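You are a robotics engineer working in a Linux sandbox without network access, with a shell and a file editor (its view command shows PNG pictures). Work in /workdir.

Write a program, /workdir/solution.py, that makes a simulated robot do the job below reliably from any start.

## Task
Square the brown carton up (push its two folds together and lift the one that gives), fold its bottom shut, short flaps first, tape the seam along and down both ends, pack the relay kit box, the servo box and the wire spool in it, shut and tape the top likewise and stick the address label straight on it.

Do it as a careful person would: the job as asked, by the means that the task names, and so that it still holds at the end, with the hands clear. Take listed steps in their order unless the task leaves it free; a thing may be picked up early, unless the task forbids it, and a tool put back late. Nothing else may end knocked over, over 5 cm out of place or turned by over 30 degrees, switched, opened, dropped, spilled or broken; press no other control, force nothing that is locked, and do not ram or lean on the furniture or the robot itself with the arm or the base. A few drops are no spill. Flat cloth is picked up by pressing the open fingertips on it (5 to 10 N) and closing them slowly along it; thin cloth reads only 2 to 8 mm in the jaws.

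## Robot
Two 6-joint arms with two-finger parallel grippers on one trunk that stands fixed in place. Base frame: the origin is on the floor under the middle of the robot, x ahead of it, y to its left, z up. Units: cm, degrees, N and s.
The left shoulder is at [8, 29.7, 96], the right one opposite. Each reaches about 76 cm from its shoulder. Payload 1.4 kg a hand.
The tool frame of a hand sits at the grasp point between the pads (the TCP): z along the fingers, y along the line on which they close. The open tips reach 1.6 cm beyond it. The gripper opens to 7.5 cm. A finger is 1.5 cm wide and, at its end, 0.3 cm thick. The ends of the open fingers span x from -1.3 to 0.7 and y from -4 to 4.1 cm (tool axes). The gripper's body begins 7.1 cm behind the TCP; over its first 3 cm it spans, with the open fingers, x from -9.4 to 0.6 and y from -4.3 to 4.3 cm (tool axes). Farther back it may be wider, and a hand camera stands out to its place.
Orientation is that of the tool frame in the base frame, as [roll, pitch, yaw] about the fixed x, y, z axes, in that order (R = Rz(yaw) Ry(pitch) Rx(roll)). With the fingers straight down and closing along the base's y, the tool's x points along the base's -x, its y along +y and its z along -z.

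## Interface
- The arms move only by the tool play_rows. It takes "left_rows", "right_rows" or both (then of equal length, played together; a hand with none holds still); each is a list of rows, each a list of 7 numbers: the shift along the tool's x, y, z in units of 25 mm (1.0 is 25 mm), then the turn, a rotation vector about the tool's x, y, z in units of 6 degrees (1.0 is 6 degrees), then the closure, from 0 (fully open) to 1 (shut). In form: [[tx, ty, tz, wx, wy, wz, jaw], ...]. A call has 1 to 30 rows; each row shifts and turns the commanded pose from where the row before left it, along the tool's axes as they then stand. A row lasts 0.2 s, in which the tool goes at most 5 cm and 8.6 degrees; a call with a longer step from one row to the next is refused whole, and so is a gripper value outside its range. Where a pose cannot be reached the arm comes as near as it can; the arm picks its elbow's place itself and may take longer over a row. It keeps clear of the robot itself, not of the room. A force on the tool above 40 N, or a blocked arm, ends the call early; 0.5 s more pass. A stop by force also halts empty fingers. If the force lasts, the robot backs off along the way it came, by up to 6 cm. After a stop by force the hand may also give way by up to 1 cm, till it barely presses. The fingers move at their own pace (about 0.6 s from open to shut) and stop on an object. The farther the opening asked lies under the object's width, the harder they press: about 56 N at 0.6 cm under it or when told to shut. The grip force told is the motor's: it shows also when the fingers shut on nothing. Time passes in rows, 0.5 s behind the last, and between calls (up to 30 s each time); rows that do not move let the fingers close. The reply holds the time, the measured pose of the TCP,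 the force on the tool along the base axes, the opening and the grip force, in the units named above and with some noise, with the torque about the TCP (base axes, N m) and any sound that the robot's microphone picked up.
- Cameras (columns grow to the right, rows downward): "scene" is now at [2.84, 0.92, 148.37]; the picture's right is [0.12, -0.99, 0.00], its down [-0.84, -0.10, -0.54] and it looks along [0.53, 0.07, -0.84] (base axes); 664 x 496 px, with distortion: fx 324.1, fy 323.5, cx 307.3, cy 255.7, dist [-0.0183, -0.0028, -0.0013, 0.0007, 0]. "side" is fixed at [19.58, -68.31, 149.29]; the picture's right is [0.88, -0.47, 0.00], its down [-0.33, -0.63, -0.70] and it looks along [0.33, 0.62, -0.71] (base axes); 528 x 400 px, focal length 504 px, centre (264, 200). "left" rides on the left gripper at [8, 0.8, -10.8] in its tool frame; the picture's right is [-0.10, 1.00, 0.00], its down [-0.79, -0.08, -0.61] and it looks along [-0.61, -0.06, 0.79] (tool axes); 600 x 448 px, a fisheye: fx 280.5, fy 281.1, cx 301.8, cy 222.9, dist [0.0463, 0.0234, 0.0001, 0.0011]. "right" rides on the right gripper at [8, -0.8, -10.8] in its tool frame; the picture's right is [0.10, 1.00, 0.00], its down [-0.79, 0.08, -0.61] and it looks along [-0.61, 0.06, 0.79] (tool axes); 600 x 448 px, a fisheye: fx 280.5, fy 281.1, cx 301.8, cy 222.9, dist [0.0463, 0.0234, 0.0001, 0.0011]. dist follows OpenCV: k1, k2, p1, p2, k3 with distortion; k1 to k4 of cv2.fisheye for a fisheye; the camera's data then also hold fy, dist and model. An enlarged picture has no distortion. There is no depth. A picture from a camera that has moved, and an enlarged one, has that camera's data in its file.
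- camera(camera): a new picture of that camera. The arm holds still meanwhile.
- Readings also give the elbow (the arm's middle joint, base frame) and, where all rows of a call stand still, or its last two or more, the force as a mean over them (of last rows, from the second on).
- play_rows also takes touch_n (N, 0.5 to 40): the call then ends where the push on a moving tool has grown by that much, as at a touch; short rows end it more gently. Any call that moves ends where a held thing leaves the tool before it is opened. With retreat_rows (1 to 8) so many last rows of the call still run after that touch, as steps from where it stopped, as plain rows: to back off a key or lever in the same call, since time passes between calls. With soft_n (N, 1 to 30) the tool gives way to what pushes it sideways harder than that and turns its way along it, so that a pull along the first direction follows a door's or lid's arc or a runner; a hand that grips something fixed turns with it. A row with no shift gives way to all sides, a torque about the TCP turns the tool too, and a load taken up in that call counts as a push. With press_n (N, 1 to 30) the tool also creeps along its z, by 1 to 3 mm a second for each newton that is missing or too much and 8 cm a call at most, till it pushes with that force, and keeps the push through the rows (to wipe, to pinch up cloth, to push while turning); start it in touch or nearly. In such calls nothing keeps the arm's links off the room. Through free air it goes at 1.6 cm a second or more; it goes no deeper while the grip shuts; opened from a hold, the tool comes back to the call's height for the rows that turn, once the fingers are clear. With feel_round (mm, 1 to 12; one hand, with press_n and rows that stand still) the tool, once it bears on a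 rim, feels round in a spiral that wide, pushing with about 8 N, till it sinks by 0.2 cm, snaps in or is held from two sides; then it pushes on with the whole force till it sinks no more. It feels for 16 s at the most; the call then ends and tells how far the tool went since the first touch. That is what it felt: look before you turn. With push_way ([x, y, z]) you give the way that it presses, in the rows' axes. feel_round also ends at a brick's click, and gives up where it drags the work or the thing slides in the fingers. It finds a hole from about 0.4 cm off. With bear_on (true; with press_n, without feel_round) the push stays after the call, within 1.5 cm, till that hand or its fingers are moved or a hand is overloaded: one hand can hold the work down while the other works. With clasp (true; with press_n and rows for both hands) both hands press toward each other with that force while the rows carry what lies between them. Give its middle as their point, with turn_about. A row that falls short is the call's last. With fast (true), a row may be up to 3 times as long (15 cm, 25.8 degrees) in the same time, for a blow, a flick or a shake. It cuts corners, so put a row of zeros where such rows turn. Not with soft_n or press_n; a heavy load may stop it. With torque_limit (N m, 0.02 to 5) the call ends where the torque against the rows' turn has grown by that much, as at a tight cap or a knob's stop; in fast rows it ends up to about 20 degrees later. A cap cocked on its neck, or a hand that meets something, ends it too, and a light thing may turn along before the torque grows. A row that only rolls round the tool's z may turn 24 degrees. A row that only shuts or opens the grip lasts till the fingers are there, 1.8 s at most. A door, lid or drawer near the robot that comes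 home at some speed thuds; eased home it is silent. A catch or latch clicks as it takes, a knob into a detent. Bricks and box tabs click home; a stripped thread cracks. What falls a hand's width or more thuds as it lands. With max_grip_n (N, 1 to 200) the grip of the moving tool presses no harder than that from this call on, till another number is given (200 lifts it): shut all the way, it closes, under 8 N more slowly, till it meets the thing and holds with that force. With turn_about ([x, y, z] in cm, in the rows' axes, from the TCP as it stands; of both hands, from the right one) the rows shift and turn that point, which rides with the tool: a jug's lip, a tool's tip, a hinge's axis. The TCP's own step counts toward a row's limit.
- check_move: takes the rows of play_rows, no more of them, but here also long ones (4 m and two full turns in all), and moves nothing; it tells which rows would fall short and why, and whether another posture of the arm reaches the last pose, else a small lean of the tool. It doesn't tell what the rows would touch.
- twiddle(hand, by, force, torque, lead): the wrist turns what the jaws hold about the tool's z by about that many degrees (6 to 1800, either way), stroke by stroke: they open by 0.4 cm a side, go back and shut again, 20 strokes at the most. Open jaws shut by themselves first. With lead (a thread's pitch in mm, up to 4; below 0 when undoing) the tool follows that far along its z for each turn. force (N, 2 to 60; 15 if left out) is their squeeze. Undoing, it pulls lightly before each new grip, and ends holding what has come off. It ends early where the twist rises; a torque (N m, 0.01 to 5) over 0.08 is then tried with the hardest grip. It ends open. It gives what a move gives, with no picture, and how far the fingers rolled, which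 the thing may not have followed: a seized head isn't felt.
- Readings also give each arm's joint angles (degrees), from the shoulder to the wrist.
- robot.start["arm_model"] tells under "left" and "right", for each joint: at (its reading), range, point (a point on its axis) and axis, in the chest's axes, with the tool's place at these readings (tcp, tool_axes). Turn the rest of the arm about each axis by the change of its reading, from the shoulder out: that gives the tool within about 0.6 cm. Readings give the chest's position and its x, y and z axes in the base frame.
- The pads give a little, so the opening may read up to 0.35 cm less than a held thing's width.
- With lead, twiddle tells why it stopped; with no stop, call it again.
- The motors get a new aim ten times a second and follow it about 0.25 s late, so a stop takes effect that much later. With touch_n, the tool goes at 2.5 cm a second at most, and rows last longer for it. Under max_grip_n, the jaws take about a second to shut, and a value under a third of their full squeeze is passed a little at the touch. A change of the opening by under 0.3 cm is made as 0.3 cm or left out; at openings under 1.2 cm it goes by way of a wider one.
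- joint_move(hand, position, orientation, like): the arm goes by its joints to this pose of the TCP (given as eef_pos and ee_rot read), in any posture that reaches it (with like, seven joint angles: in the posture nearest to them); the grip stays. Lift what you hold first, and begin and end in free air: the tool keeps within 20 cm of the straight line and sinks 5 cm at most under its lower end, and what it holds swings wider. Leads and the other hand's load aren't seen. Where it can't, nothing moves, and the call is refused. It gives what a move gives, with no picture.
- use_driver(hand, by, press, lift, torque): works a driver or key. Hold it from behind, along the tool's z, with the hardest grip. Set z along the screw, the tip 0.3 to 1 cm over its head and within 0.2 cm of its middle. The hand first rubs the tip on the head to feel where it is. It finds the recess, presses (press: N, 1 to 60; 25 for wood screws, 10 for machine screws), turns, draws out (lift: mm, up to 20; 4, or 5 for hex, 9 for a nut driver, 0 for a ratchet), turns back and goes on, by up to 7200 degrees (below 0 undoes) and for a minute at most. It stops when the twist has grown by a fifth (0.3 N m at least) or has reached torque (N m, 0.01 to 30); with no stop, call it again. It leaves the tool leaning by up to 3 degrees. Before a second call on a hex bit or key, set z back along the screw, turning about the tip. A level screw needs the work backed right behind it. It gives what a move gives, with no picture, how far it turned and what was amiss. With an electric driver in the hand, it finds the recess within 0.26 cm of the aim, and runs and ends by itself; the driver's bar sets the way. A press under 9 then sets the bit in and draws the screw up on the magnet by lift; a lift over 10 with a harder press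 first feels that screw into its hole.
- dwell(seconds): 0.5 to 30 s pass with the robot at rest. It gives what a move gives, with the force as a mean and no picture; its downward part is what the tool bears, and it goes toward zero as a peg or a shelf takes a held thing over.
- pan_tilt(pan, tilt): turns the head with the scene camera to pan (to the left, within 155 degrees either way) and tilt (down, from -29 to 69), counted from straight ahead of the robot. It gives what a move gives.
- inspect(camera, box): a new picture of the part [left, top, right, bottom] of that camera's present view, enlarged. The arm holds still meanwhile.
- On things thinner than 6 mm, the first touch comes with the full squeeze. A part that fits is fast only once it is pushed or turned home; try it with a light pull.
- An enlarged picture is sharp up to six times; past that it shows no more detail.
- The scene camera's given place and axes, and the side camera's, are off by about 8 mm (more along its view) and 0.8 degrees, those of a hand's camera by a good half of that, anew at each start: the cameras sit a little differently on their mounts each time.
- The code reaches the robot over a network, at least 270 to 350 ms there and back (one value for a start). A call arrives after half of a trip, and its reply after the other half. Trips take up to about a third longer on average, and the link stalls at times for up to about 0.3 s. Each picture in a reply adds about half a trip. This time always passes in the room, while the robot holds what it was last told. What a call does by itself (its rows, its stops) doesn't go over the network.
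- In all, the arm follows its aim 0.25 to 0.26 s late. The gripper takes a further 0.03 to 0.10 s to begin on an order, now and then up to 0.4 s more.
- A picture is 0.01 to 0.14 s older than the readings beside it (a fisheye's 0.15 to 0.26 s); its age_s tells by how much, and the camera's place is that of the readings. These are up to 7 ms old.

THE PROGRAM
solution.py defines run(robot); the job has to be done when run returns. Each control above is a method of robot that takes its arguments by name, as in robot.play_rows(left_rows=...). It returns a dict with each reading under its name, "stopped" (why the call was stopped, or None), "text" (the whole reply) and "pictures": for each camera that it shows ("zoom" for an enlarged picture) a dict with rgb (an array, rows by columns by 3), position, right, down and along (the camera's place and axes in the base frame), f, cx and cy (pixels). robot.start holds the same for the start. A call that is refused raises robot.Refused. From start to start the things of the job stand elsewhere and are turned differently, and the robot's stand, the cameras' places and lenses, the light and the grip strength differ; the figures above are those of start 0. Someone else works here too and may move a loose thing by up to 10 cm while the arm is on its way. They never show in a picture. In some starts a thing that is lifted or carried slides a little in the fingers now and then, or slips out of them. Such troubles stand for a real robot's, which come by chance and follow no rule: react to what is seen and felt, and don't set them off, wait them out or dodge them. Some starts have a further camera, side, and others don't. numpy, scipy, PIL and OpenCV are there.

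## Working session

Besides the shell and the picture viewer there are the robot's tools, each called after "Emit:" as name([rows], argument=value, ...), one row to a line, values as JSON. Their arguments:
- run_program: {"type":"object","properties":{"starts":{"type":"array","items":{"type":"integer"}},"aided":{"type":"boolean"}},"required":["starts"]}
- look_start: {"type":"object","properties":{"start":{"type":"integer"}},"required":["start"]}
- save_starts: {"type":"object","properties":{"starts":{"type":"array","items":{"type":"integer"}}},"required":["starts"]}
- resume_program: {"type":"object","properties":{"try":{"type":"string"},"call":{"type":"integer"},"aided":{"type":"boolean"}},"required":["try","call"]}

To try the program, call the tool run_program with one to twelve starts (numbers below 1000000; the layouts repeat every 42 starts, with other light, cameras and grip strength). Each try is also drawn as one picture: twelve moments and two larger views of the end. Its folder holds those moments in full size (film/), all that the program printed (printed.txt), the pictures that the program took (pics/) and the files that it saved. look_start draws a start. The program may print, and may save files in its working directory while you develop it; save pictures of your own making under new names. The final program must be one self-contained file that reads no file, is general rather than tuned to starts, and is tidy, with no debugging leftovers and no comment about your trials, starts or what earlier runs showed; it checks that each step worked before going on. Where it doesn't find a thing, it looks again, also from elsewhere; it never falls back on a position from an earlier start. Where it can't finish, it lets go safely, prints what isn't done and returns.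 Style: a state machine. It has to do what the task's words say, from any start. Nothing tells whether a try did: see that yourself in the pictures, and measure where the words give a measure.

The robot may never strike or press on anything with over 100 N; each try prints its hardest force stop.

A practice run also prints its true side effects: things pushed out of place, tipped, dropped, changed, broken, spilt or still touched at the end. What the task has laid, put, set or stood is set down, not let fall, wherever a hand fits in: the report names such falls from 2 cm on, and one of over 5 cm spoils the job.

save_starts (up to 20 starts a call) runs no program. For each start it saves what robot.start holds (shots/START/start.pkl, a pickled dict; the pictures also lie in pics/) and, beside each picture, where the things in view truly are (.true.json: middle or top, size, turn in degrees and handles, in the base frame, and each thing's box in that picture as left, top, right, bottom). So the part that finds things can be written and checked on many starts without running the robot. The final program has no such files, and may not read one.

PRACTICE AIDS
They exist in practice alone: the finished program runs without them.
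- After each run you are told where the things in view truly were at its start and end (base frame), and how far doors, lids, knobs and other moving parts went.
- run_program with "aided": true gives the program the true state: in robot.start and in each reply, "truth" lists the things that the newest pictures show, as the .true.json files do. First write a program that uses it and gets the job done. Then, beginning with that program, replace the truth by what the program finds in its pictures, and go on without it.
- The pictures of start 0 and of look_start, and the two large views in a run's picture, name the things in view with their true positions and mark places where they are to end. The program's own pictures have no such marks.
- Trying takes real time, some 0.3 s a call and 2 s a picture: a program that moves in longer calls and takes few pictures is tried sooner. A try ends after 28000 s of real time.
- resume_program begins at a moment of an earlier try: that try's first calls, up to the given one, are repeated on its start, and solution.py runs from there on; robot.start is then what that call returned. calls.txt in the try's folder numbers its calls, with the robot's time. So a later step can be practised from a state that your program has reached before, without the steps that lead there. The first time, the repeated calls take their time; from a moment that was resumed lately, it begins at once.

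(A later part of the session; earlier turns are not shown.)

```bash
cd /workdir && cat src/h_plans.py
```

```text
# ---------------------------------------------------------------- planning the work on the carton

SQUARING_PLACE, FLAP_PLACE, TAPING_PLACE = vec(44, -12, -90), vec(39, -4, -90), vec(42, -15, -49)     # where the arms work best
TIPPING_PLACE, PACKING_PLACE = vec(44, -10, -90), {LEFT: vec(38, -1, -130), RIGHT: vec(38, -2, -50)}
FLAP_BITE = 1.7                                         # the grasp point lies so far inside a flap's edge
FLAP_OPEN = 3.75, 6.5                                   # the jaws' opening for a flap of the standing and of the lying carton
PINCH_OPEN, PINCH_SHUT, PINCH_DEPTH = 7.2, 2.1, 3.0
WIDEST_CORNER, SPRUNG_BACK, SAG = 135, 47, 8
FOLD_HEIGHT = 0.87                                      # of the flat carton's fold that gives
SQUARING_HANDS = np.array([(-21, 0, 3, 1), (-24.5, -3, 7, 4), (21, 0, 3, 1), (24.5, -3, 7, 4)])       # beside the flat carton


def stations(room, carton, ideal, spread=30, beside=np.zeros((0, 4))):
    """Free places for the carton, those nearest to the ideal one first, with room if possible for some balls beside it."""
    x, y, off = grid(np.arange(29, 66, 3), np.arange(-36, 37, 3), np.arange(-spread, spread + 1, 10))
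    course = ideal[2] + off + np.round(0.5 * (np.degrees(np.arctan2(y, x)) - heading(ideal)))
    model, things = carton.but(place=vec(0, 0, 0)), room.boxes()[1:] + [PLATE]
    points, feet, hands = (part @ np.swapaxes(rz(course), 1, 2) + np.stack([x, y, 0 * x], -1)[:, None]
                           for part in (model.frame()[::3], model.feet(), beside[:, :3] + TABLE * Z))
    free = np.minimum(gap(np.insert(points, 3, 0, axis=-1), things), 3 * room.on_table(feet).min(-1) - 1.5)
    overhang = np.maximum(-room.on_table(points).min(-1), 0)
    cost = np.hypot(x - ideal[0], y - ideal[1]) / 4 + np.abs(off) / 10 + np.maximum(6 - free, 0) / 2 + overhang / 5
    if len(beside):
        cost += np.maximum(2 - gap(np.insert(hands, 3, beside[:, 3], axis=-1), things), 0)
    return [carton.but(place=vec(x[k], y[k], course[k])) for k in np.argsort(cost)[:300] if free[k] > 1.5]


def first_good(candidates, plan, good=1.0, patience=40):
    """The first candidate whose plan scores well, or else the best of those tried, with its plan."""
    best = None, None
    for count, candidate in enumerate(candidates):
        made = plan(candidate)
        if made and (not best[1] or made.score > best[1].score):
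            best = candidate, made
        if best[1] and best[1].score >= good * (1 - count / patience):
            break
    return best


def plan_sightings(room, flat, hand):
    """Poses, as unlike as can be, from which a hand's camera looks at the flat carton."""
    yaw, pitch, roll, distance = grid(range(-180, 180, 20), (35, 50, 65, 80), range(-180, 180, 30), (17, 25))
    R = pointing(yaw, pitch, roll)
    courses = Courses(hand, (flat.centre - R @ X - distance[:, None] * R[..., 2])[:, None], R[:, None], opening=7.5)
    plans = [plan for plan in courses.clear(room.boxes(), weight=0.4).ranked(len(R)) if plan.score > 1.7]
    q = courses.q[[plan.number for plan in plans], 0] * vec(1, 1, 1, 1, 1.5, 0.7)
    chosen = [np.argmin(q[:, 5])]
    for _ in range(6):
        chosen.append(np.linalg.norm(q[:, None] - q[chosen], axis=-1).min(-1).argmax())
    return [plans[k].poses[hand][0] for k in sorted(chosen, key=lambda k: q[k, 5])]


def fold_arc(flat, tip, angles):
    """The way of a fingertip that lifts the fold which gives, from where it touches."""
    angles = np.array(angles, float)[:, None]
    return tip[..., None, :] + (WIDTH + 0.2) * ((cos(angles) - 1) * flat.R[:, 0] + np.maximum(sin(angles) - 0.035, 0) * Z)


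def squared(flat):
    """The tube as it lies when it has been squared up and has sprung back."""
    return flat.but(corner=SPRUNG_BACK, place=flat.place - np.r_[flat.R[:2, 0] * (1.5 + WIDTH / 2 * (1 - cos(SPRUNG_BACK))), 0])


def plan_squaring(room, flat):
    """The left fingertip stands behind one fold while the right one pushes the other and lifts it."""
    if room.room_round(flat.but(corner=105)) < 0.5 or abs(wrap(flat.place[2] + 90)) > 70:
        return None
    courses = []
    for hand, tilts, opening in ((LEFT, (29, 33, 39), 0), (RIGHT, (22, 27, 33, 39), 1.3)):
        s = SIGN[hand]
        off, tilt, lean = grid((-3, -1.5, 0, 1.5, 3), tilts, range(0, 61, 10))
        R = (rz(flat.place[2] + 90) @ rx(-s * tilt) @ ry(-lean) @ DOWN)[:, None]
        tip = placed(np.stack([0 * off - s * (LENGTH + WIDTH + 3.6 + opening) / 2, off, 0 * off + 0.4], -1), flat.place)
        way = tip[:, None] + 0 * fold_arc(flat, tip, [0] * 5) if hand == LEFT else fold_arc(flat, tip, (0, 30, 60, 85, 115))
        cost = np.abs(off) / 10 + np.abs(tilt - 33) / 15 + np.abs(lean - 20) / 100
        courses.append(Courses(hand, way - R @ TIP, R, cost, opening).clear(room.boxes()[1:]).clear(room.boxes()[:1], part=BEYOND_FINGERS))
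    return best_pair(*courses, count=4)


def plan_drag(room, flat, goal):
    """Two fingertips press on the flat carton and slide it toward a goal, turning it by 45 degrees at the most."""
    angle = wrap(goal.place[2] - flat.place[2])
    goal = flat.toward(goal.but(place=vec(*goal.place[:2], flat.place[2] + angle)), 1 / np.ceil(abs(angle) / 45 + 0.01))
    course = [flat.toward(goal, share) for share in np.linspace(0, 1, 4)]
    if not room.lets_through(course):
        return None
    pairs = []
    for swing in (0, -25, 25):
        line = heading(flat.centre) / 2 + swing - (goal.place[2] - flat.place[2]) / 2
        courses = []
        for hand in HANDS:
            tips = np.array([c.centre + 9 * SIGN[hand] * rz(line + c.place[2] - flat.place[2]) @ Y for c in course])
            tips[:, 2] = TABLE + 1
            yaw, pitch = grid(range(-90, 91, 15), range(40, 91, 10))
            R = pointing(yaw, pitch)[:, None]
            courses.append(Courses(hand, tips - R @ TIP, R, (90 - pitch) / 100).clear(room.boxes(), part=BEYOND_FINGERS))
        pairs.append(best_pair(*courses, count=8))
    return top(pairs, goal)


def flap_courses(room, hand, carton, course, wall, lift, cost=0.0):
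    """Ways to hold a flap while the carton goes through a course.

    The first and last poses are clear of the flap; the second has it between the jaws, before it bends."""
    off, lean, flip = grid(np.arange(-4.5, 4.6, 1.5) * (1.5 if wall in LONG else 1), range(-75, 76, 15), (0, 180))
    course = [carton, carton] + course + course[-1:]
    axes = np.array([c.axes[4 + wall] for c in course])
    p = np.array([c.middles[4 + wall] for c in course]) + (FLAP / 2 - FLAP_BITE) * axes[..., 2]
    p[1] -= (0.3 * Z + 0.5 * axes[0, :, 2]) * bool(carton.tilt)
    p[0], p[-1] = p[1] + 4.4 * axes[2, :, 2], p[-1] + 4.3 * axes[-1, :, 2]
    p[3:-2, 2] += lift
    axes[:2] = axes[2]
    courses = Courses(hand, p + off[:, None, None] * axes[..., 0], axes @ (ry(lean) @ DOWN @ rz(flip))[:, None],
                      cost + np.abs(lean) / 150 + np.abs(off) / 20, np.r_[[FLAP_OPEN[bool(carton.tilt)]] * 2, [0.5] * (len(course) - 3), 3.4])
    for step in (2, len(course) // 2, -2):
        courses.clear(course[step].panels([4 + wall]), [step], BEYOND_FINGERS)
        courses.clear(course[step].panels(set(range(12)) - {4 + wall}), [step], slack=0.3)
    if carton.tilt:
        courses.clear(carton.panels(set(FLAPS) - {4 + wall}), [0, 1], slack=-1.5)
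    return courses.clear(room.boxes())


def plan_carry(room, carton, goal):
    """One hand takes the standing carton by an open flap and turns or slides it to the goal."""
    course = [carton.toward(goal, share) for share in np.linspace(0, 1, 7)]
    if not room.lets_through(course):
        return None
    walls = [wall for wall in WALLS if carton.flaps[wall] < 30]
    return top((flap_courses(room, hand, carton, course, wall, 0.2).best() for hand in HANDS for wall in walls), goal)


def plan_raising(room, tube, goal):
    """One hand lifts the lying carton by its upper flap, which bends up to meet the slanting hand.

    The carton hangs askew from that flap, so it lands on its near edge, short of the goal, and is then rocked upright."""
    landing = goal.but(tilt=SAG, place=goal.place - np.r_[2.7 * goal.R[:2, 1], 0])
    if room.footing(landing) < 1:
        return None
    plans = []
    for bend, cost in ((20, 0.15), (30, 0.35), (40, 0.7), (48, 1.6)):
        course = [tube.toward(landing, share).but(tilt=tilt).folded([2], -SAG)
                  for share, tilt in ((0, 90 - bend + SAG), (0.25, 50), (0.5, 33), (0.8, 18), (1, SAG), (1, SAG))]
        course = [tube.folded([2], -bend), *course, goal]
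        if room.lets_through(course):
            plans += [flap_courses(room, hand, tube, course, 2, vec(1, 3, 3, 3, 3, 0.3), cost).best() for hand in HANDS]
    return top(plans, goal)


def plan_standing(room, tube, patience=40):
    """The raising of the lying carton onto a free place."""
    ideal = vec(*FLAP_PLACE[:2], tube.place[2] / 2 - 45)
    goals = stations(room, tube.but(tilt=0), ideal, 60)[:patience + 1]
    return first_good(goals, lambda goal: plan_raising(room, tube, goal), 1.2, patience)[1]


def plan_shear(room, carton, corner):
    """The hands hold opposite flaps and shear the tube to the given corner and back to square."""
    pairs = []
    for share in (0.5, 0, 1):
        corners = np.r_[np.linspace(carton.corner, corner, 5), (corner + 90) / 2, 90]
        course = [carton.but(corner=c, place=carton.place - share * (c - carton.corner) * Z) for c in corners]
        if room.lets_through(course):
            pairs += [best_pair(flap_courses(room, LEFT, carton, course, wall, 0.1),
                                flap_courses(room, RIGHT, carton, course, (wall + 2) % 4, 0.1), 12, course[-1])
                      for wall in WALLS if carton.outward(wall)[1] > -0.3]
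    return top(pairs)


def flap_arc(carton, wall, angles, radius):
    """Points on the outside of a flap at the given angles."""
    angles, out = np.array(angles, float)[:, None], carton.outward(wall)
    return carton.hinges[4 + wall] + radius * (cos(angles) * Z - sin(angles) * out) + 0.5 * (cos(angles) * out + sin(angles) * Z)


def facing_walls(carton, walls):
    """For each hand the wall that lies on its side."""
    order = sorted(walls, key=lambda wall: -(carton.outward(wall) @ rz(heading(carton.centre) / 2))[1])
    return dict(zip(HANDS, order))


def plan_short(room, carton):
    """Each open hand folds a short flap in with one finger, then pinches it against its wall."""
    courses = []
    for hand, wall in facing_walls(carton, SHORT).items():
        off, lean, slant, flip = grid(np.arange(-4, 4.1, 1), range(-30, 31, 5), (0, 20, 40), (0, 180))
        frame, out, hinge = carton.axes[wall], carton.outward(wall), carton.hinges[4 + wall]
        pinch = hinge - ((PINCH_OPEN + PINCH_SHUT) / 2 - BOARD) * out
        inner = np.vstack([flap_arc(carton, wall, (-25, 10, 50, 90), 5.5), pinch - PINCH_DEPTH * Z, pinch + 3 * Z])
        R = frame @ rx(-slant[:, None] * vec(1, 1, 0.8, 0.3, 0, 0.3)) @ (ry(lean) @ DOWN @ rz(flip))[:, None]
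        outer = R[..., 1] * np.sign(R[..., 1] @ out)[..., None]
        p = inner + PINCH_OPEN / 2 * outer - R @ TIP + off[:, None, None] * frame[:, 0]
        cost = np.abs(off) / 20 + np.abs(lean) / 100 + slant / 200
        courses.append(Courses(hand, p, R, cost, PINCH_OPEN).clear(carton.panels([0, 2, 4, 6]), weight=1.5).clear(room.boxes()))
    return best_pair(*courses, count=10)


LONG_ANGLES, LONG_RADIUS = (-30, 0, 25, 50, 75, 90), 6.0


def plan_long(room, carton):
    """Each closed hand folds a long flap down; the last pose stands against the wall below that flap."""
    courses = []
    for hand, wall in facing_walls(carton, LONG).items():
        yaw, pitch, roll = grid(range(-180, 180, 15), range(30, 91, 10), range(-105, 106, 15))
        R = pointing(yaw, pitch, roll)[:, None]
        tips = np.vstack([flap_arc(carton, wall, LONG_ANGLES, LONG_RADIUS), flap_arc(carton, wall, [0], -0.3)])
        one = Courses(hand, tips - R @ TIP, R, np.abs(roll) / 500 + 1 + R[:, 0, :, 2] @ unit(carton.outward(wall) + Z))
        for step, angle in ((1, 0), (3, 50), (5, 90), (6, 0)):
            flap = carton.folded(LONG, angle).panels([4 + wall])
            one.clear(flap, [step], FINGERS, 3, 0.35).clear(flap, [step], BEYOND_FINGERS)
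        beyond = Box(carton.centre - 11.5 * carton.outward(wall), [30, 10, 40], carton.R)
        courses.append(one.clear([beyond] + room.boxes() + carton.panels(WALLS), part=BEYOND_FINGERS))
    return best_pair(*courses, count=6)


def plan_clasp(room, carton, goal, walls=SHORT):
    """The fingertips clasp opposite walls and carry the carton; the first and last poses stand off the walls.

    To tip it they hold it near the wall that comes to the top, so that it also turns if it swings between them."""
    course = [carton.toward(goal, share) for share in np.linspace(0, 1, 7)]
    if not room.lets_through(course):
        return None
    course = course[:1] * 2 + course + course[-1:] * 2
    lift, off = np.r_[0, 0, [2.5 if goal.tilt else 1.5] * 7, 0, 0][:, None] * Z, np.r_[3, np.zeros(9), 3][:, None] + BOARD / 2
    aside = 3 * sin(goal.tilt) * np.array([c.R[:, 1] for c in course])
    courses = []
    for hand, wall in facing_walls(course[5], walls).items():
        swing, slant, roll = grid(range(-180, 180, 15), (25, 35, 45, 55), range(-180, 180, 30))
        axes = np.array([c.axes[wall] for c in course])
        R = axes @ (ry(swing) @ pointing(-90, slant, roll))[:, None]
        tips = np.array([c.middles[wall] for c in course]) + off * axes[..., 1] - axes[..., 2] + aside + lift
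        one = Courses(hand, tips - R @ TIP, R, slant / 200).clear(room.boxes())
        for step in (1, 5, 9):
            one.clear([course[step].hull()], [step], BEYOND_FINGERS, slack=0.5)
        courses.append(one)
    return best_pair(*courses, count=6, goal=goal)


def plan_move(room, carton, goal):
    """Moves the standing carton by an open flap, or clasped when it has none."""
    if carton.flaps[:4].min() < 30:
        return plan_carry(room, carton, goal)
    return top(plan_clasp(room, carton, goal, walls) for walls in (SHORT, LONG))


def weakest(main, *others):
    """The main plan, scored by the worst of it and of the others, which are only made when needed."""
    for other in others:
        other = main and other()
        main = other and main._replace(score=min(main.score, other.score))
    return main
```

```bash
cd /workdir && cat src/k_job.py src/l_run.py
```

```text
# ---------------------------------------------------------------- the job

class Job(Worker):
    """The state machine: each state does one step, checks it and names the next state."""

    def __init__(self, robot):
        super().__init__(robot)
        self.bottom_done, self.packer, self.label_twist, self.pin = False, LEFT, None, None
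        self.drags, self.squeezes, self.refolds, self.regrips, self.shifts = 0, 0, 0, 0, Counter()
        self.to_calibrate = sorted(2 * HANDS)           # each arm has two goes

    def survey(self):
        self.raise_arms()
        shots = self.eyes.calibrate()
        found = {}
        for name, finder in {'carton': find_flat, **FINDERS}.items():
            found[name] = first_found(map(finder, chain(shots, self.views())))
            if found[name] is None:
                raise Failed('the %s is not to be seen' % name)
        self.carton = Carton(found.pop('carton'), 90, 2)
        self.room.places.update(found)
        shot = max(shots, key=lambda shot: shot.axes[2] @ unit(self.carton.centre - shot.origin))
        known = shot.outline(self.room.boxes()[1:] + [self.carton.hull(), PLATE], 1.2)
        self.room.edge = edge = find_edge(shot, self.carton.centre, known)
        left = rz(edge[2])[:2, 1]
        wall = max([place[:2] @ left + 12 for place in found.values()] + [vec(x, 43) @ left for x in (-15, 15)])
        self.room.places['wall'] = np.r_[edge[:2] + wall * left, edge[2]]
        leaflet = find_leaflet(shot, edge, known)
        if leaflet is not None:
            self.room.places['leaflet'] = leaflet
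        self.packer = LEFT if np.mean([found[name][1] for name in ITEMS]) > 0 else RIGHT
        self.raise_arms()
        self.look()
        return 'calibrate'

    def calibrate(self):
        """Measures how far the next arm stands from its readings."""
        if not self.to_calibrate:
            return 'park_gun'
        hand, flat, views = self.to_calibrate.pop(0), self.carton, []
        for pose in plan_sightings(self.room, flat, hand):
            self.arms.travel({hand: pose}, 0, room=4)
            views.append((self.eyes.from_hand(hand), self.arms.reading(hand)))
        self.raise_arms()
        self.look()
        if np.abs(self.carton.points - flat.points).max() > 1:
            self.to_calibrate.insert(0, hand)
            raise Moved('the carton has been moved')
        errors, self.eyes.hand_mounts[hand], good = find_arm_errors(hand, views, self.carton)
        self.arms.set_errors(hand, errors)
        self.to_calibrate = [other for other in self.to_calibrate if other != hand or not good]
        return 'calibrate'

    # -- squaring up

    def park_gun(self):
        """Lays the gun aside, to make room for the carton and ready for the grip that it is used with."""
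        parking = plan_gun_parking(self.room, self.carton)
        if parking is not None and self.gun_home is None:
            self.find('gun')
            self.move_gun(parking)
        return 'square_up'

    def square_up(self):
        flat, room = self.carton, self.room
        if flat.corner > 30:
            return 'stand_up'
        plan = plan_squaring(room, flat)
        outlook = weakest(plan, lambda: plan_standing(room, squared(flat), 5))
        if not plan or self.drags < 5 and (not outlook or outlook.score < 0.3):
            _, way = first_good(stations(room, flat, SQUARING_PLACE, beside=SQUARING_HANDS),
                                lambda goal: weakest(plan_drag(room, flat, goal), lambda: plan_squaring(room, goal),
                                                     lambda: plan_standing(room, squared(goal), 2)), 1.2)
            if way and (not outlook or way.score > outlook.score + 0.3):
                self.drag(way)
                return 'square_up'
        if not plan:
            raise Failed('there is no room to square the carton up')
        self.lift_fold(plan)
        if self.carton.corner < 30:
            raise Failed('the carton stayed flat')
        return 'stand_up'

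    def lift_fold(self, plan):
        """The carton gives only when both fingertips meet the folds between the two boards.

        So they stand on the table: the left ones shut, the right ones opened till the upper finger is as high as its fold."""
        arms, flat = self.arms, self.carton
        along, R = flat.R[:, 0], {hand: plan.poses[hand][0][1] for hand in HANDS}
        tips = {hand: plan.poses[hand][0][0] + R[hand] @ TIP for hand in HANDS}
        gauge = 1 - ((FOLD_HEIGHT + 0.15 * wrap(-self.squeezes, 3)) / abs(R[RIGHT][2, 1]) - 0.6) / 7.5

        def push(force, tip, down=0):
            forces = {LEFT: 0.9 * force * along - 4 * Z, RIGHT: -force * along - down * Z}
            goals = {hand: pressing(hand, tip_at(at, R[hand]), forces[hand]) for hand, at in ((LEFT, tips[LEFT]), (RIGHT, tip))}
            return arms.play({hand: between(arms.aim[hand], goal, max(4, steps_between(arms.aim[hand], goal, 1.5, 4)))
                              for hand, goal in goals.items()})

        def span():
            return (arms.point(RIGHT) - arms.point(LEFT)) @ along

        arms.travel({hand: tip_at(tips[hand] + 5 * Z, R[hand]) for hand in HANDS}, 1)
        self.still_there()
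        self.squeezes += 1
        arms.grip([RIGHT], gauge)
        for below in (0, 0.8, 0.6):
            arms.follow([{hand: tip_at(tips[hand] - below * Z, R[hand]) for hand in HANDS}], step=0.4)
            tips = {hand: vec(*tips[hand][:2], arms.point(hand)[2]) for hand in HANDS}
        push(0, tips[RIGHT] + 0.45 * Z)
        arms.grip([RIGHT], 1)
        arms.shift(RIGHT, -4.8 * along, step=0.5)
        tips = {hand: vec(*arms.point(hand)[:2], tips[hand][2]) for hand in HANDS}
        push(0, tips[RIGHT] + 1.1 * along + 0.45 * Z)
        arms.grip([RIGHT], gauge)
        push(0, tips[RIGHT] + 1.1 * along, 3)
        fold = tips[RIGHT] + 0.6 * along
        push(8, fold, 3)
        shut = span()
        for force, height in ((13, 0), (15, 1.2), (20, 1.6), (25, 2), (29, 2.4)):
            if not push(force, fold + height * Z) or span() < shut - 3:
                break
        for angle, force in ((22, 18), (33, 12), (45, 7)):
            push(force, fold_arc(flat, fold, [angle])[0])
        opened = span() < shut - 3.2
        if opened:
            for angle, force in ((60, 5), (75, 4), (90, 4), (100, 4), (107, 4)):
                push(force, fold_arc(flat, fold, [angle])[0], 2)
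            arms.wait(12)
        back = fold_arc(flat, fold, (90, 75, 60, 45) if opened else (30, 15, 6))
        arms.follow([{LEFT: tip_at(tips[LEFT], R[LEFT]), RIGHT: tip_at(tip + 0.6 * along, R[RIGHT])} for tip in back], step=1)
        arms.follow([{LEFT: tip_at(tips[LEFT] + 2.5 * (Z - 0.7 * along), R[LEFT]),
                      RIGHT: tip_at(back[-1] + 3 * along + 4 * Z, R[RIGHT])}], step=1.5)
        self.raise_arms()
        self.look(squared(flat), flat)

    def drag(self, plan):
        """Slides the flat carton under two fingertips, making up for what the soft joints leave undone."""
        arms, ahead = self.arms, dict.fromkeys(HANDS, np.zeros(3))

        def above(step, height):
            return {hand: (poses[step][0] + height * Z, poses[step][1]) for hand, poses in plan.poses.items()}

        def pressed(step):
            return {hand: pressing(hand, (p + ahead[hand], R), -7 * Z) for hand, (p, R) in above(step, 0).items()}

        arms.travel(above(0, 4), 1)
        self.still_there()
        self.drags += 1
        arms.follow([above(0, 0.5), pressed(0)], step=0.8)
        goals = {hand: arms.point(hand) + poses[3][0] - poses[0][0] for hand, poses in plan.poses.items()}
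        arms.follow([pressed(step) for step in (1, 2, 3)], step=0.8)
        for _ in range(3):
            ahead = {hand: ahead[hand] + np.clip(goals[hand] - arms.point(hand), -1.5, 1.5) * (X + Y) for hand in HANDS}
            arms.follow([pressed(3)], step=0.5)
        arms.follow([above(3, 0.5), above(3, 4)], step=1)
        self.raise_arms()
        self.look(plan.goal, self.carton)

    def stand_up(self):
        """Tips the lying carton so that its working end is on top."""
        if self.carton.tilt:
            self.by_flaps(self.bring(TIPPING_PLACE, lambda c: plan_standing(self.room, c, 30 if c is self.carton else 2), -0.3))
        if self.carton.tilt:
            raise Failed('the carton did not stand up')
        return 'pick' if self.bottom_done else 'true_up'

    def true_up(self):
        """Bends the corner creases past square until the tube stays square."""
        for seconds in (4, 15, 30):
            off = self.carton.corner - 90
            if abs(off) < 5:
                break
            corner = WIDEST_CORNER + 3 if off < 0 else 60 - off / 2
            plan = self.bring(FLAP_PLACE, lambda c: plan_shear(self.room, c, corner), 0.3, 60)
            self.by_flaps(plan, 7, seconds)
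        if abs(self.carton.corner - 90) > 9:
            raise Failed('the carton will not stay square')
        return 'fold_short'

    # -- folding and taping

    def fold_short(self):
        """Folds both short flaps in and pinches them against their walls till they set."""
        for _ in range(2):
            if self.carton.flaps[SHORT].min() > 85 or self.carton.flaps[LONG].max() > 30:
                return 'fold_long'
            plan = self.bring(FLAP_PLACE, lambda c: plan_short(self.room, c), 0.7)
            self.approach(plan, 1 - PINCH_OPEN / 7.5)
            self.play(plan, range(1, 5), step=1.2)
            self.arms.grip(HANDS, 1 - PINCH_SHUT / 7.5)
            self.arms.wait(30)
            self.arms.grip(HANDS, 1 - PINCH_OPEN / 7.5)
            self.play(plan, [5], step=1.5)
            self.raise_arms()
            self.look(self.carton.folded(SHORT, 90), refolded=True)
        if self.carton.flaps[SHORT].min() < 75:
            raise Failed('a short flap springs back too far')
        return 'fold_long'

    def fold_long(self):
        """Folds one long flap down and holds it till it sets, while the other hand backs the carton."""
        enough = 44 - 4 * self.refolds
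        if self.carton.flaps[LONG].min() > enough:
            self.refolds = 0
            return 'fetch_gun'
        self.bring(TAPING_PLACE, lambda c: weakest(plan_long(self.room, c), lambda: plan_tape(self.room, c) or Plan(-0.3, None)))
        walls, arms = facing_walls(self.carton, LONG), self.arms
        hand = RIGHT if self.carton.flaps[walls[RIGHT]] <= enough else LEFT
        poses = plan_long(self.room, self.carton).poses
        arc, backing = poses[hand][:6], poses[OTHER[hand]][6]
        off = backing[0] + 2 * self.carton.outward(walls[OTHER[hand]]), backing[1]
        arms.travel({hand: arc[0], OTHER[hand]: off}, 1)
        self.still_there()
        arms.line(OTHER[hand], backing, step=0.7)
        force = vec(0, 4, 0)
        for angle in (*range(0, 91, 10), *[90, 100, 108][:1 + self.refolds]):
            axes = self.carton.folded([walls[hand]], angle).axes[4 + walls[hand]] * vec(1, -1, 1)
            tip = flap_arc(self.carton, walls[hand], [angle], LONG_RADIUS)[0]
            arms.line(hand, pressing(hand, tip_at(tip, arc[0][1]), axes @ force), step=0.6)
            force = np.clip(force + 3.5 * (tip - arms.point(hand)) @ axes, (-5, 2, -3), (5, 20, 6))
        arms.wait(25)
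        arms.line(OTHER[hand], off, step=0.7)
        arms.line(hand, *arc[:0:-1], step=1.2)
        self.raise_arms()
        self.look(self.carton.folded([walls[hand]], 52), refolded=True)
        if self.carton.flaps[walls[hand]] <= enough:
            self.refolds += 1
            raise Failed('a long flap springs back too far')
        return 'fold_long'

    def fetch_gun(self):
        self.find('gun')
        self.bring(TAPING_PLACE, lambda c: plan_tape(self.room, c), 0.3)
        for _ in range(3):
            plan = plan_gun_grasp(self.room, self.carton, self.room.places['gun'], WORK_GRIP)
            if plan and plan.score > 0.6:
                self.take_gun(WORK_GRIP)
                self.arms.line(RIGHT, laden(plan.poses[RIGHT][2], WORK_GRIP), step=1.5)
                return 'tape'
            parking = plan_gun_parking(self.room, self.carton)
            if parking is not None:
                self.move_gun(parking)
        raise Failed('the gun cannot be taken in hand')

    def tape(self):
        """The left hand holds the flaps down while the gun runs up the far end, along the seam and down the near end."""
        arms, plan = self.arms, plan_tape(self.room, self.carton)
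        if not plan:
            raise Failed('there is no room to tape the carton')
        shut, left = self.carton.folded(WALLS, 90), plan.poses[LEFT]
        stroke = Stroke(arms, self.eyes, shut)
        arms.travel({RIGHT: stroke.command(*GUN_COURSE[0])})
        self.check_hold(RIGHT)
        stroke.go(*GUN_COURSE[0])
        if not stroke.sight() and self.regrips < 2:
            self.regrips += 1
            raise Failed('the gun has slipped in the hand')
        self.regrips = 0
        arms.travel({LEFT: left[0]}, 0)
        self.still_there()
        arms.line(LEFT, left[1], step=0.6)
        arms.line(LEFT, left[2], pressing(LEFT, left[2], -18 * Z), step=0.4, jaw=0.35, jaws_over=(0, 0.5))
        if arms.point(LEFT)[2] > shut.on_top(0, 0)[2] + 2:
            raise Failed('the long flaps do not close')
        level = stroke.up_far_end()
        arms.line(LEFT, left[2], left[1], step=0.6)
        arms.line(LEFT, left[3], step=1, jaw=1)
        arms.line(LEFT, pressing(LEFT, left[4], -15 * Z), step=0.5)
        finished = stroke.down_near_end(level)
        arms.line(LEFT, left[4], backed(left[4], 2.5), backed(left[3], 2.5), step=0.6)
        self.raise_arms(LEFT)
        self.set_down(RIGHT)
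        self.raise_arms()
        if taped_share(self.look(shut), self.carton) < 0.9 or not finished:
            self.carton = self.carton.folded(LONG, 60)
            raise Failed('the tape is not laid all along')
        return 'return_gun' if self.bottom_done else 'turn_over'

    def turn_over(self):
        """Lays the carton on its side, open end toward the robot."""
        if self.carton.tilt == 0:
            self.by_clasp(self.bring(TIPPING_PLACE, lambda c: abs(c.place[2] + 90) < 25 and plan_clasp(self.room, c, c.but(tilt=-90)), 0.7))
        if self.carton.tilt != -90:
            raise Failed('the carton did not tip over')
        self.carton, self.bottom_done = self.carton.other_end(), True
        return 'stand_up'

    # -- packing

    def unpacked(self):
        return next((name for name in ITEMS if name not in self.carton.contents), None)

    def take_item(self, name, plan, grip):
        (hand, poses), = plan.poses.items()
        self.take_up(hand, name, grip, poses, grip_width(name, grip))
        self.arms.line(hand, poses[2], step=1.5)
        return hand

    def pick(self):
        name, hand = self.unpacked(), self.packer
        if name is None:
            return 'fold_short'
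        self.find(name)
        self.carton = self.carton.facing(PACKING_PLACE[hand][2])
        spots = stations(self.room, self.carton, PACKING_PLACE[hand])[:10]
        if self.shifts[name] < 3 and not any(packing_picks(self.room, spot, name, hand) for spot in spots):
            return 'shift' if any_picks(self.room, None, name) else 'nudge'
        if slots_for(self.carton, name)[0, 1] < 0:
            return 'turn_round'
        plan = self.bring(PACKING_PLACE[hand], lambda c: plan_item(self.room, c, name, hand), 0.3)
        self.take_item(name, plan, plan.goal)
        return 'put'

    def turn_round(self):
        """Turns the carton so that the next slot comes to the side away from the packing arm, where the hand has room."""
        ideals = [PACKING_PLACE[self.packer] + angle * Z for angle in (180, -180, 140, -140, 110, -110)]
        goals = [goal for ideal in ideals for goal in stations(self.room, self.carton, ideal, 0)[:4]]
        _, plan = first_good(goals, lambda goal: plan_carry(self.room, self.carton, goal))
        if not plan:
            raise Failed('there is no room to turn the carton round')
        self.by_flaps(plan)
        return 'pick'

    def nudge(self):
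        """Slides a thing that is hemmed in out into the open."""
        name = self.unpacked()
        (hand, (above, start, end, off)), = self.bring(PACKING_PLACE[self.packer], lambda c: plan_nudge(self.room, c, name), 0.1).poses.items()
        self.arms.travel({hand: above}, 1)
        self.arms.line(hand, start, pressing(hand, start, -5 * Z), pressing(hand, end, -5 * Z), end, off, step=0.6)
        return 'pick'

    def shift(self):
        """Sets a thing that lies badly for packing down in a better spot."""
        name = self.unpacked()
        plan = self.bring(PACKING_PLACE[self.packer], lambda c: plan_shift(self.room, c, name, self.packer), 0.1)
        grip, spot = plan.goal
        self.shifts[name] += 1
        self.set_down(self.take_item(name, plan, grip), spot)
        self.raise_arms()
        return 'pick'

    def put(self):
        (hand, (name, grip, _)), = self.held.items()
        plan = plan_put(self.room, self.carton, name, hand, grip)
        if not plan:
            raise Failed('there is no room for the %s in the carton' % name)
        self.approach(plan, None)
        self.check_hold(hand)
        self.play(plan, range(1, 5), step=1)
        self.play(plan, [5], step=0.6)
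        self.let_go(hand, self.arms.opening(hand) + LET_GO)
        self.play(plan, range(4, -1, -1), step=1.2)
        return 'check_in'

    def check_in(self):
        """Looks into the carton for the thing that was handled last."""
        name = self.unpacked()
        self.raise_arms()
        seen = find_inside(self.look(), self.carton, name)
        if seen is not None:
            slot = min(slots_for(self.carton, name), key=lambda slot: np.linalg.norm(slot - seen))
            self.carton = self.carton.but(contents={**self.carton.contents, name: slot if np.linalg.norm(slot - seen) < 3.5 else seen})
        return 'pick'

    # -- finishing

    def return_gun(self):
        self.find('gun')
        aim = home = self.gun_home
        for leeway in (1, 1, 1.3, 1.6):
            place = self.room.places['gun']
            if np.linalg.norm(placed(ROLL, place) - placed(ROLL, home)) < 2.5 * leeway and abs(wrap(place[2] - home[2])) < 14 * leeway:
                return 'peel'
            self.move_gun(aim)
            aim = aim + np.clip(wrap(home - self.room.places['gun']), (-2, -2, -10), (2, 2, 10))
        raise Failed('the gun is not back in its place')

    def peel(self):
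        self.find('label')
        plan, arms = self.bring(TAPING_PLACE, lambda c: plan_label(self.room, c), 0.4), self.arms
        arms.travel({LEFT: plan.poses[LEFT][0]}, 0.35)
        self.play(plan, (1, 2), step=0.5)
        arms.grip([LEFT], 1)
        self.play(plan, (3, 4, 5), step=0.5)
        self.label_twist, arms.load[LEFT] = plan.goal, in_tool(Grip(np.zeros(3), plan.goal), LABEL_BALLS)
        return 'stick'

    def stick(self):
        """Lays the label on the carton, pins its far end and lets go of its near end."""
        arms = self.arms
        if self.pin and arms.opening(LEFT) > 0.6:
            return 'smooth'
        plan = plan_stick(self.room, self.carton, self.label_twist)
        if not plan:
            raise Failed('there is no room to stick the label on')
        left, right = plan.poses[LEFT], plan.poses[RIGHT]
        arms.travel({LEFT: left[0]})
        if find_label(self.eyes.close_up(placed(FEED_HEIGHT * Z, self.room.places['label']), 14)) is not None:
            arms.load[LEFT] = ()
            return 'peel'
        self.still_there()
        arms.line(LEFT, *left[1:5], step=0.5)
        self.pin, arms.load[LEFT] = right[5], ()
        arms.travel({RIGHT: right[4]}, 1)
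        arms.line(RIGHT, self.pin, pressing(RIGHT, self.pin, -6 * Z), step=0.5)
        arms.line(LEFT, left[5], step=0.15, jaw=0.84, jaws_over=(0, 1))
        arms.line(LEFT, left[6], step=0.5)
        arms.line(LEFT, left[7], step=2)
        arms.line(RIGHT, self.pin, right[4], step=1)
        return 'smooth'

    def smooth(self):
        """Presses the middle and the near end of the label down."""
        pin, R = self.pin
        for x in (0, -4):
            spot = pin + (x - PINNING[5][0]) * self.carton.R[:, 0], R
            above = spot[0] + 2.5 * Z, R
            self.arms.travel({RIGHT: above}, 1)
            self.arms.line(RIGHT, spot, pressing(RIGHT, spot, -6 * Z), spot, above, step=0.9)
        return 'check_label'

    def check_label(self):
        self.raise_arms()
        label = find_stuck_label(self.look(), self.carton)
        if label is None:
            raise Failed('the label is not to be seen on the carton')
        print('%s: the label is %.0f degrees off the seam.' % ('Done' if abs(label[2]) < 10 else 'Not done', abs(label[2])))
        return None


STEP_BACK = {'tape': 'fetch_gun', 'put': 'check_in', 'nudge': 'pick', 'shift': 'pick', 'turn_round': 'pick', 'fold_long': 'fold_short'}
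PATIENCE, MOST_VISITS = 4, 24                           # failures allowed to a state, and how often it may run at all


class Machine:
    """Runs the states. After a failure it brings the hands to safety and starts that state, or the one before, over."""

    def __init__(self, job):
        self.job, self.state, self.upset = job, 'survey', False
        self.failures, self.visits = Counter(), Counter()

    def step(self):
        key = self.state, self.job.bottom_done
        self.visits[key] += 1
        if self.failures[key] >= PATIENCE or self.visits[key] > MOST_VISITS:
            return self.give_up()
        try:
            if self.upset:
                self.job.recover()
                self.upset = False
            self.state = getattr(self.job, self.state)()
        except Moved as change:
            print('%s: %s' % (self.state, change))
        except Exception as trouble:
            print('%s: %s' % (self.state, trouble))
            self.failures[key] += 1
            self.state, self.upset = STEP_BACK.get(self.state, self.state), True

    def give_up(self):
        print('Not done: the step "%s" and those after it.' % self.state)
        self.state = None
        for action in (self.job.recover, lambda: self.job.arms.grip(HANDS, 0)):
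            try:
                action()
            except Exception as trouble:
                print('While letting go: %s' % trouble)


def run(robot):
    machine = Machine(Job(robot))
    while machine.state:
        machine.step()
```

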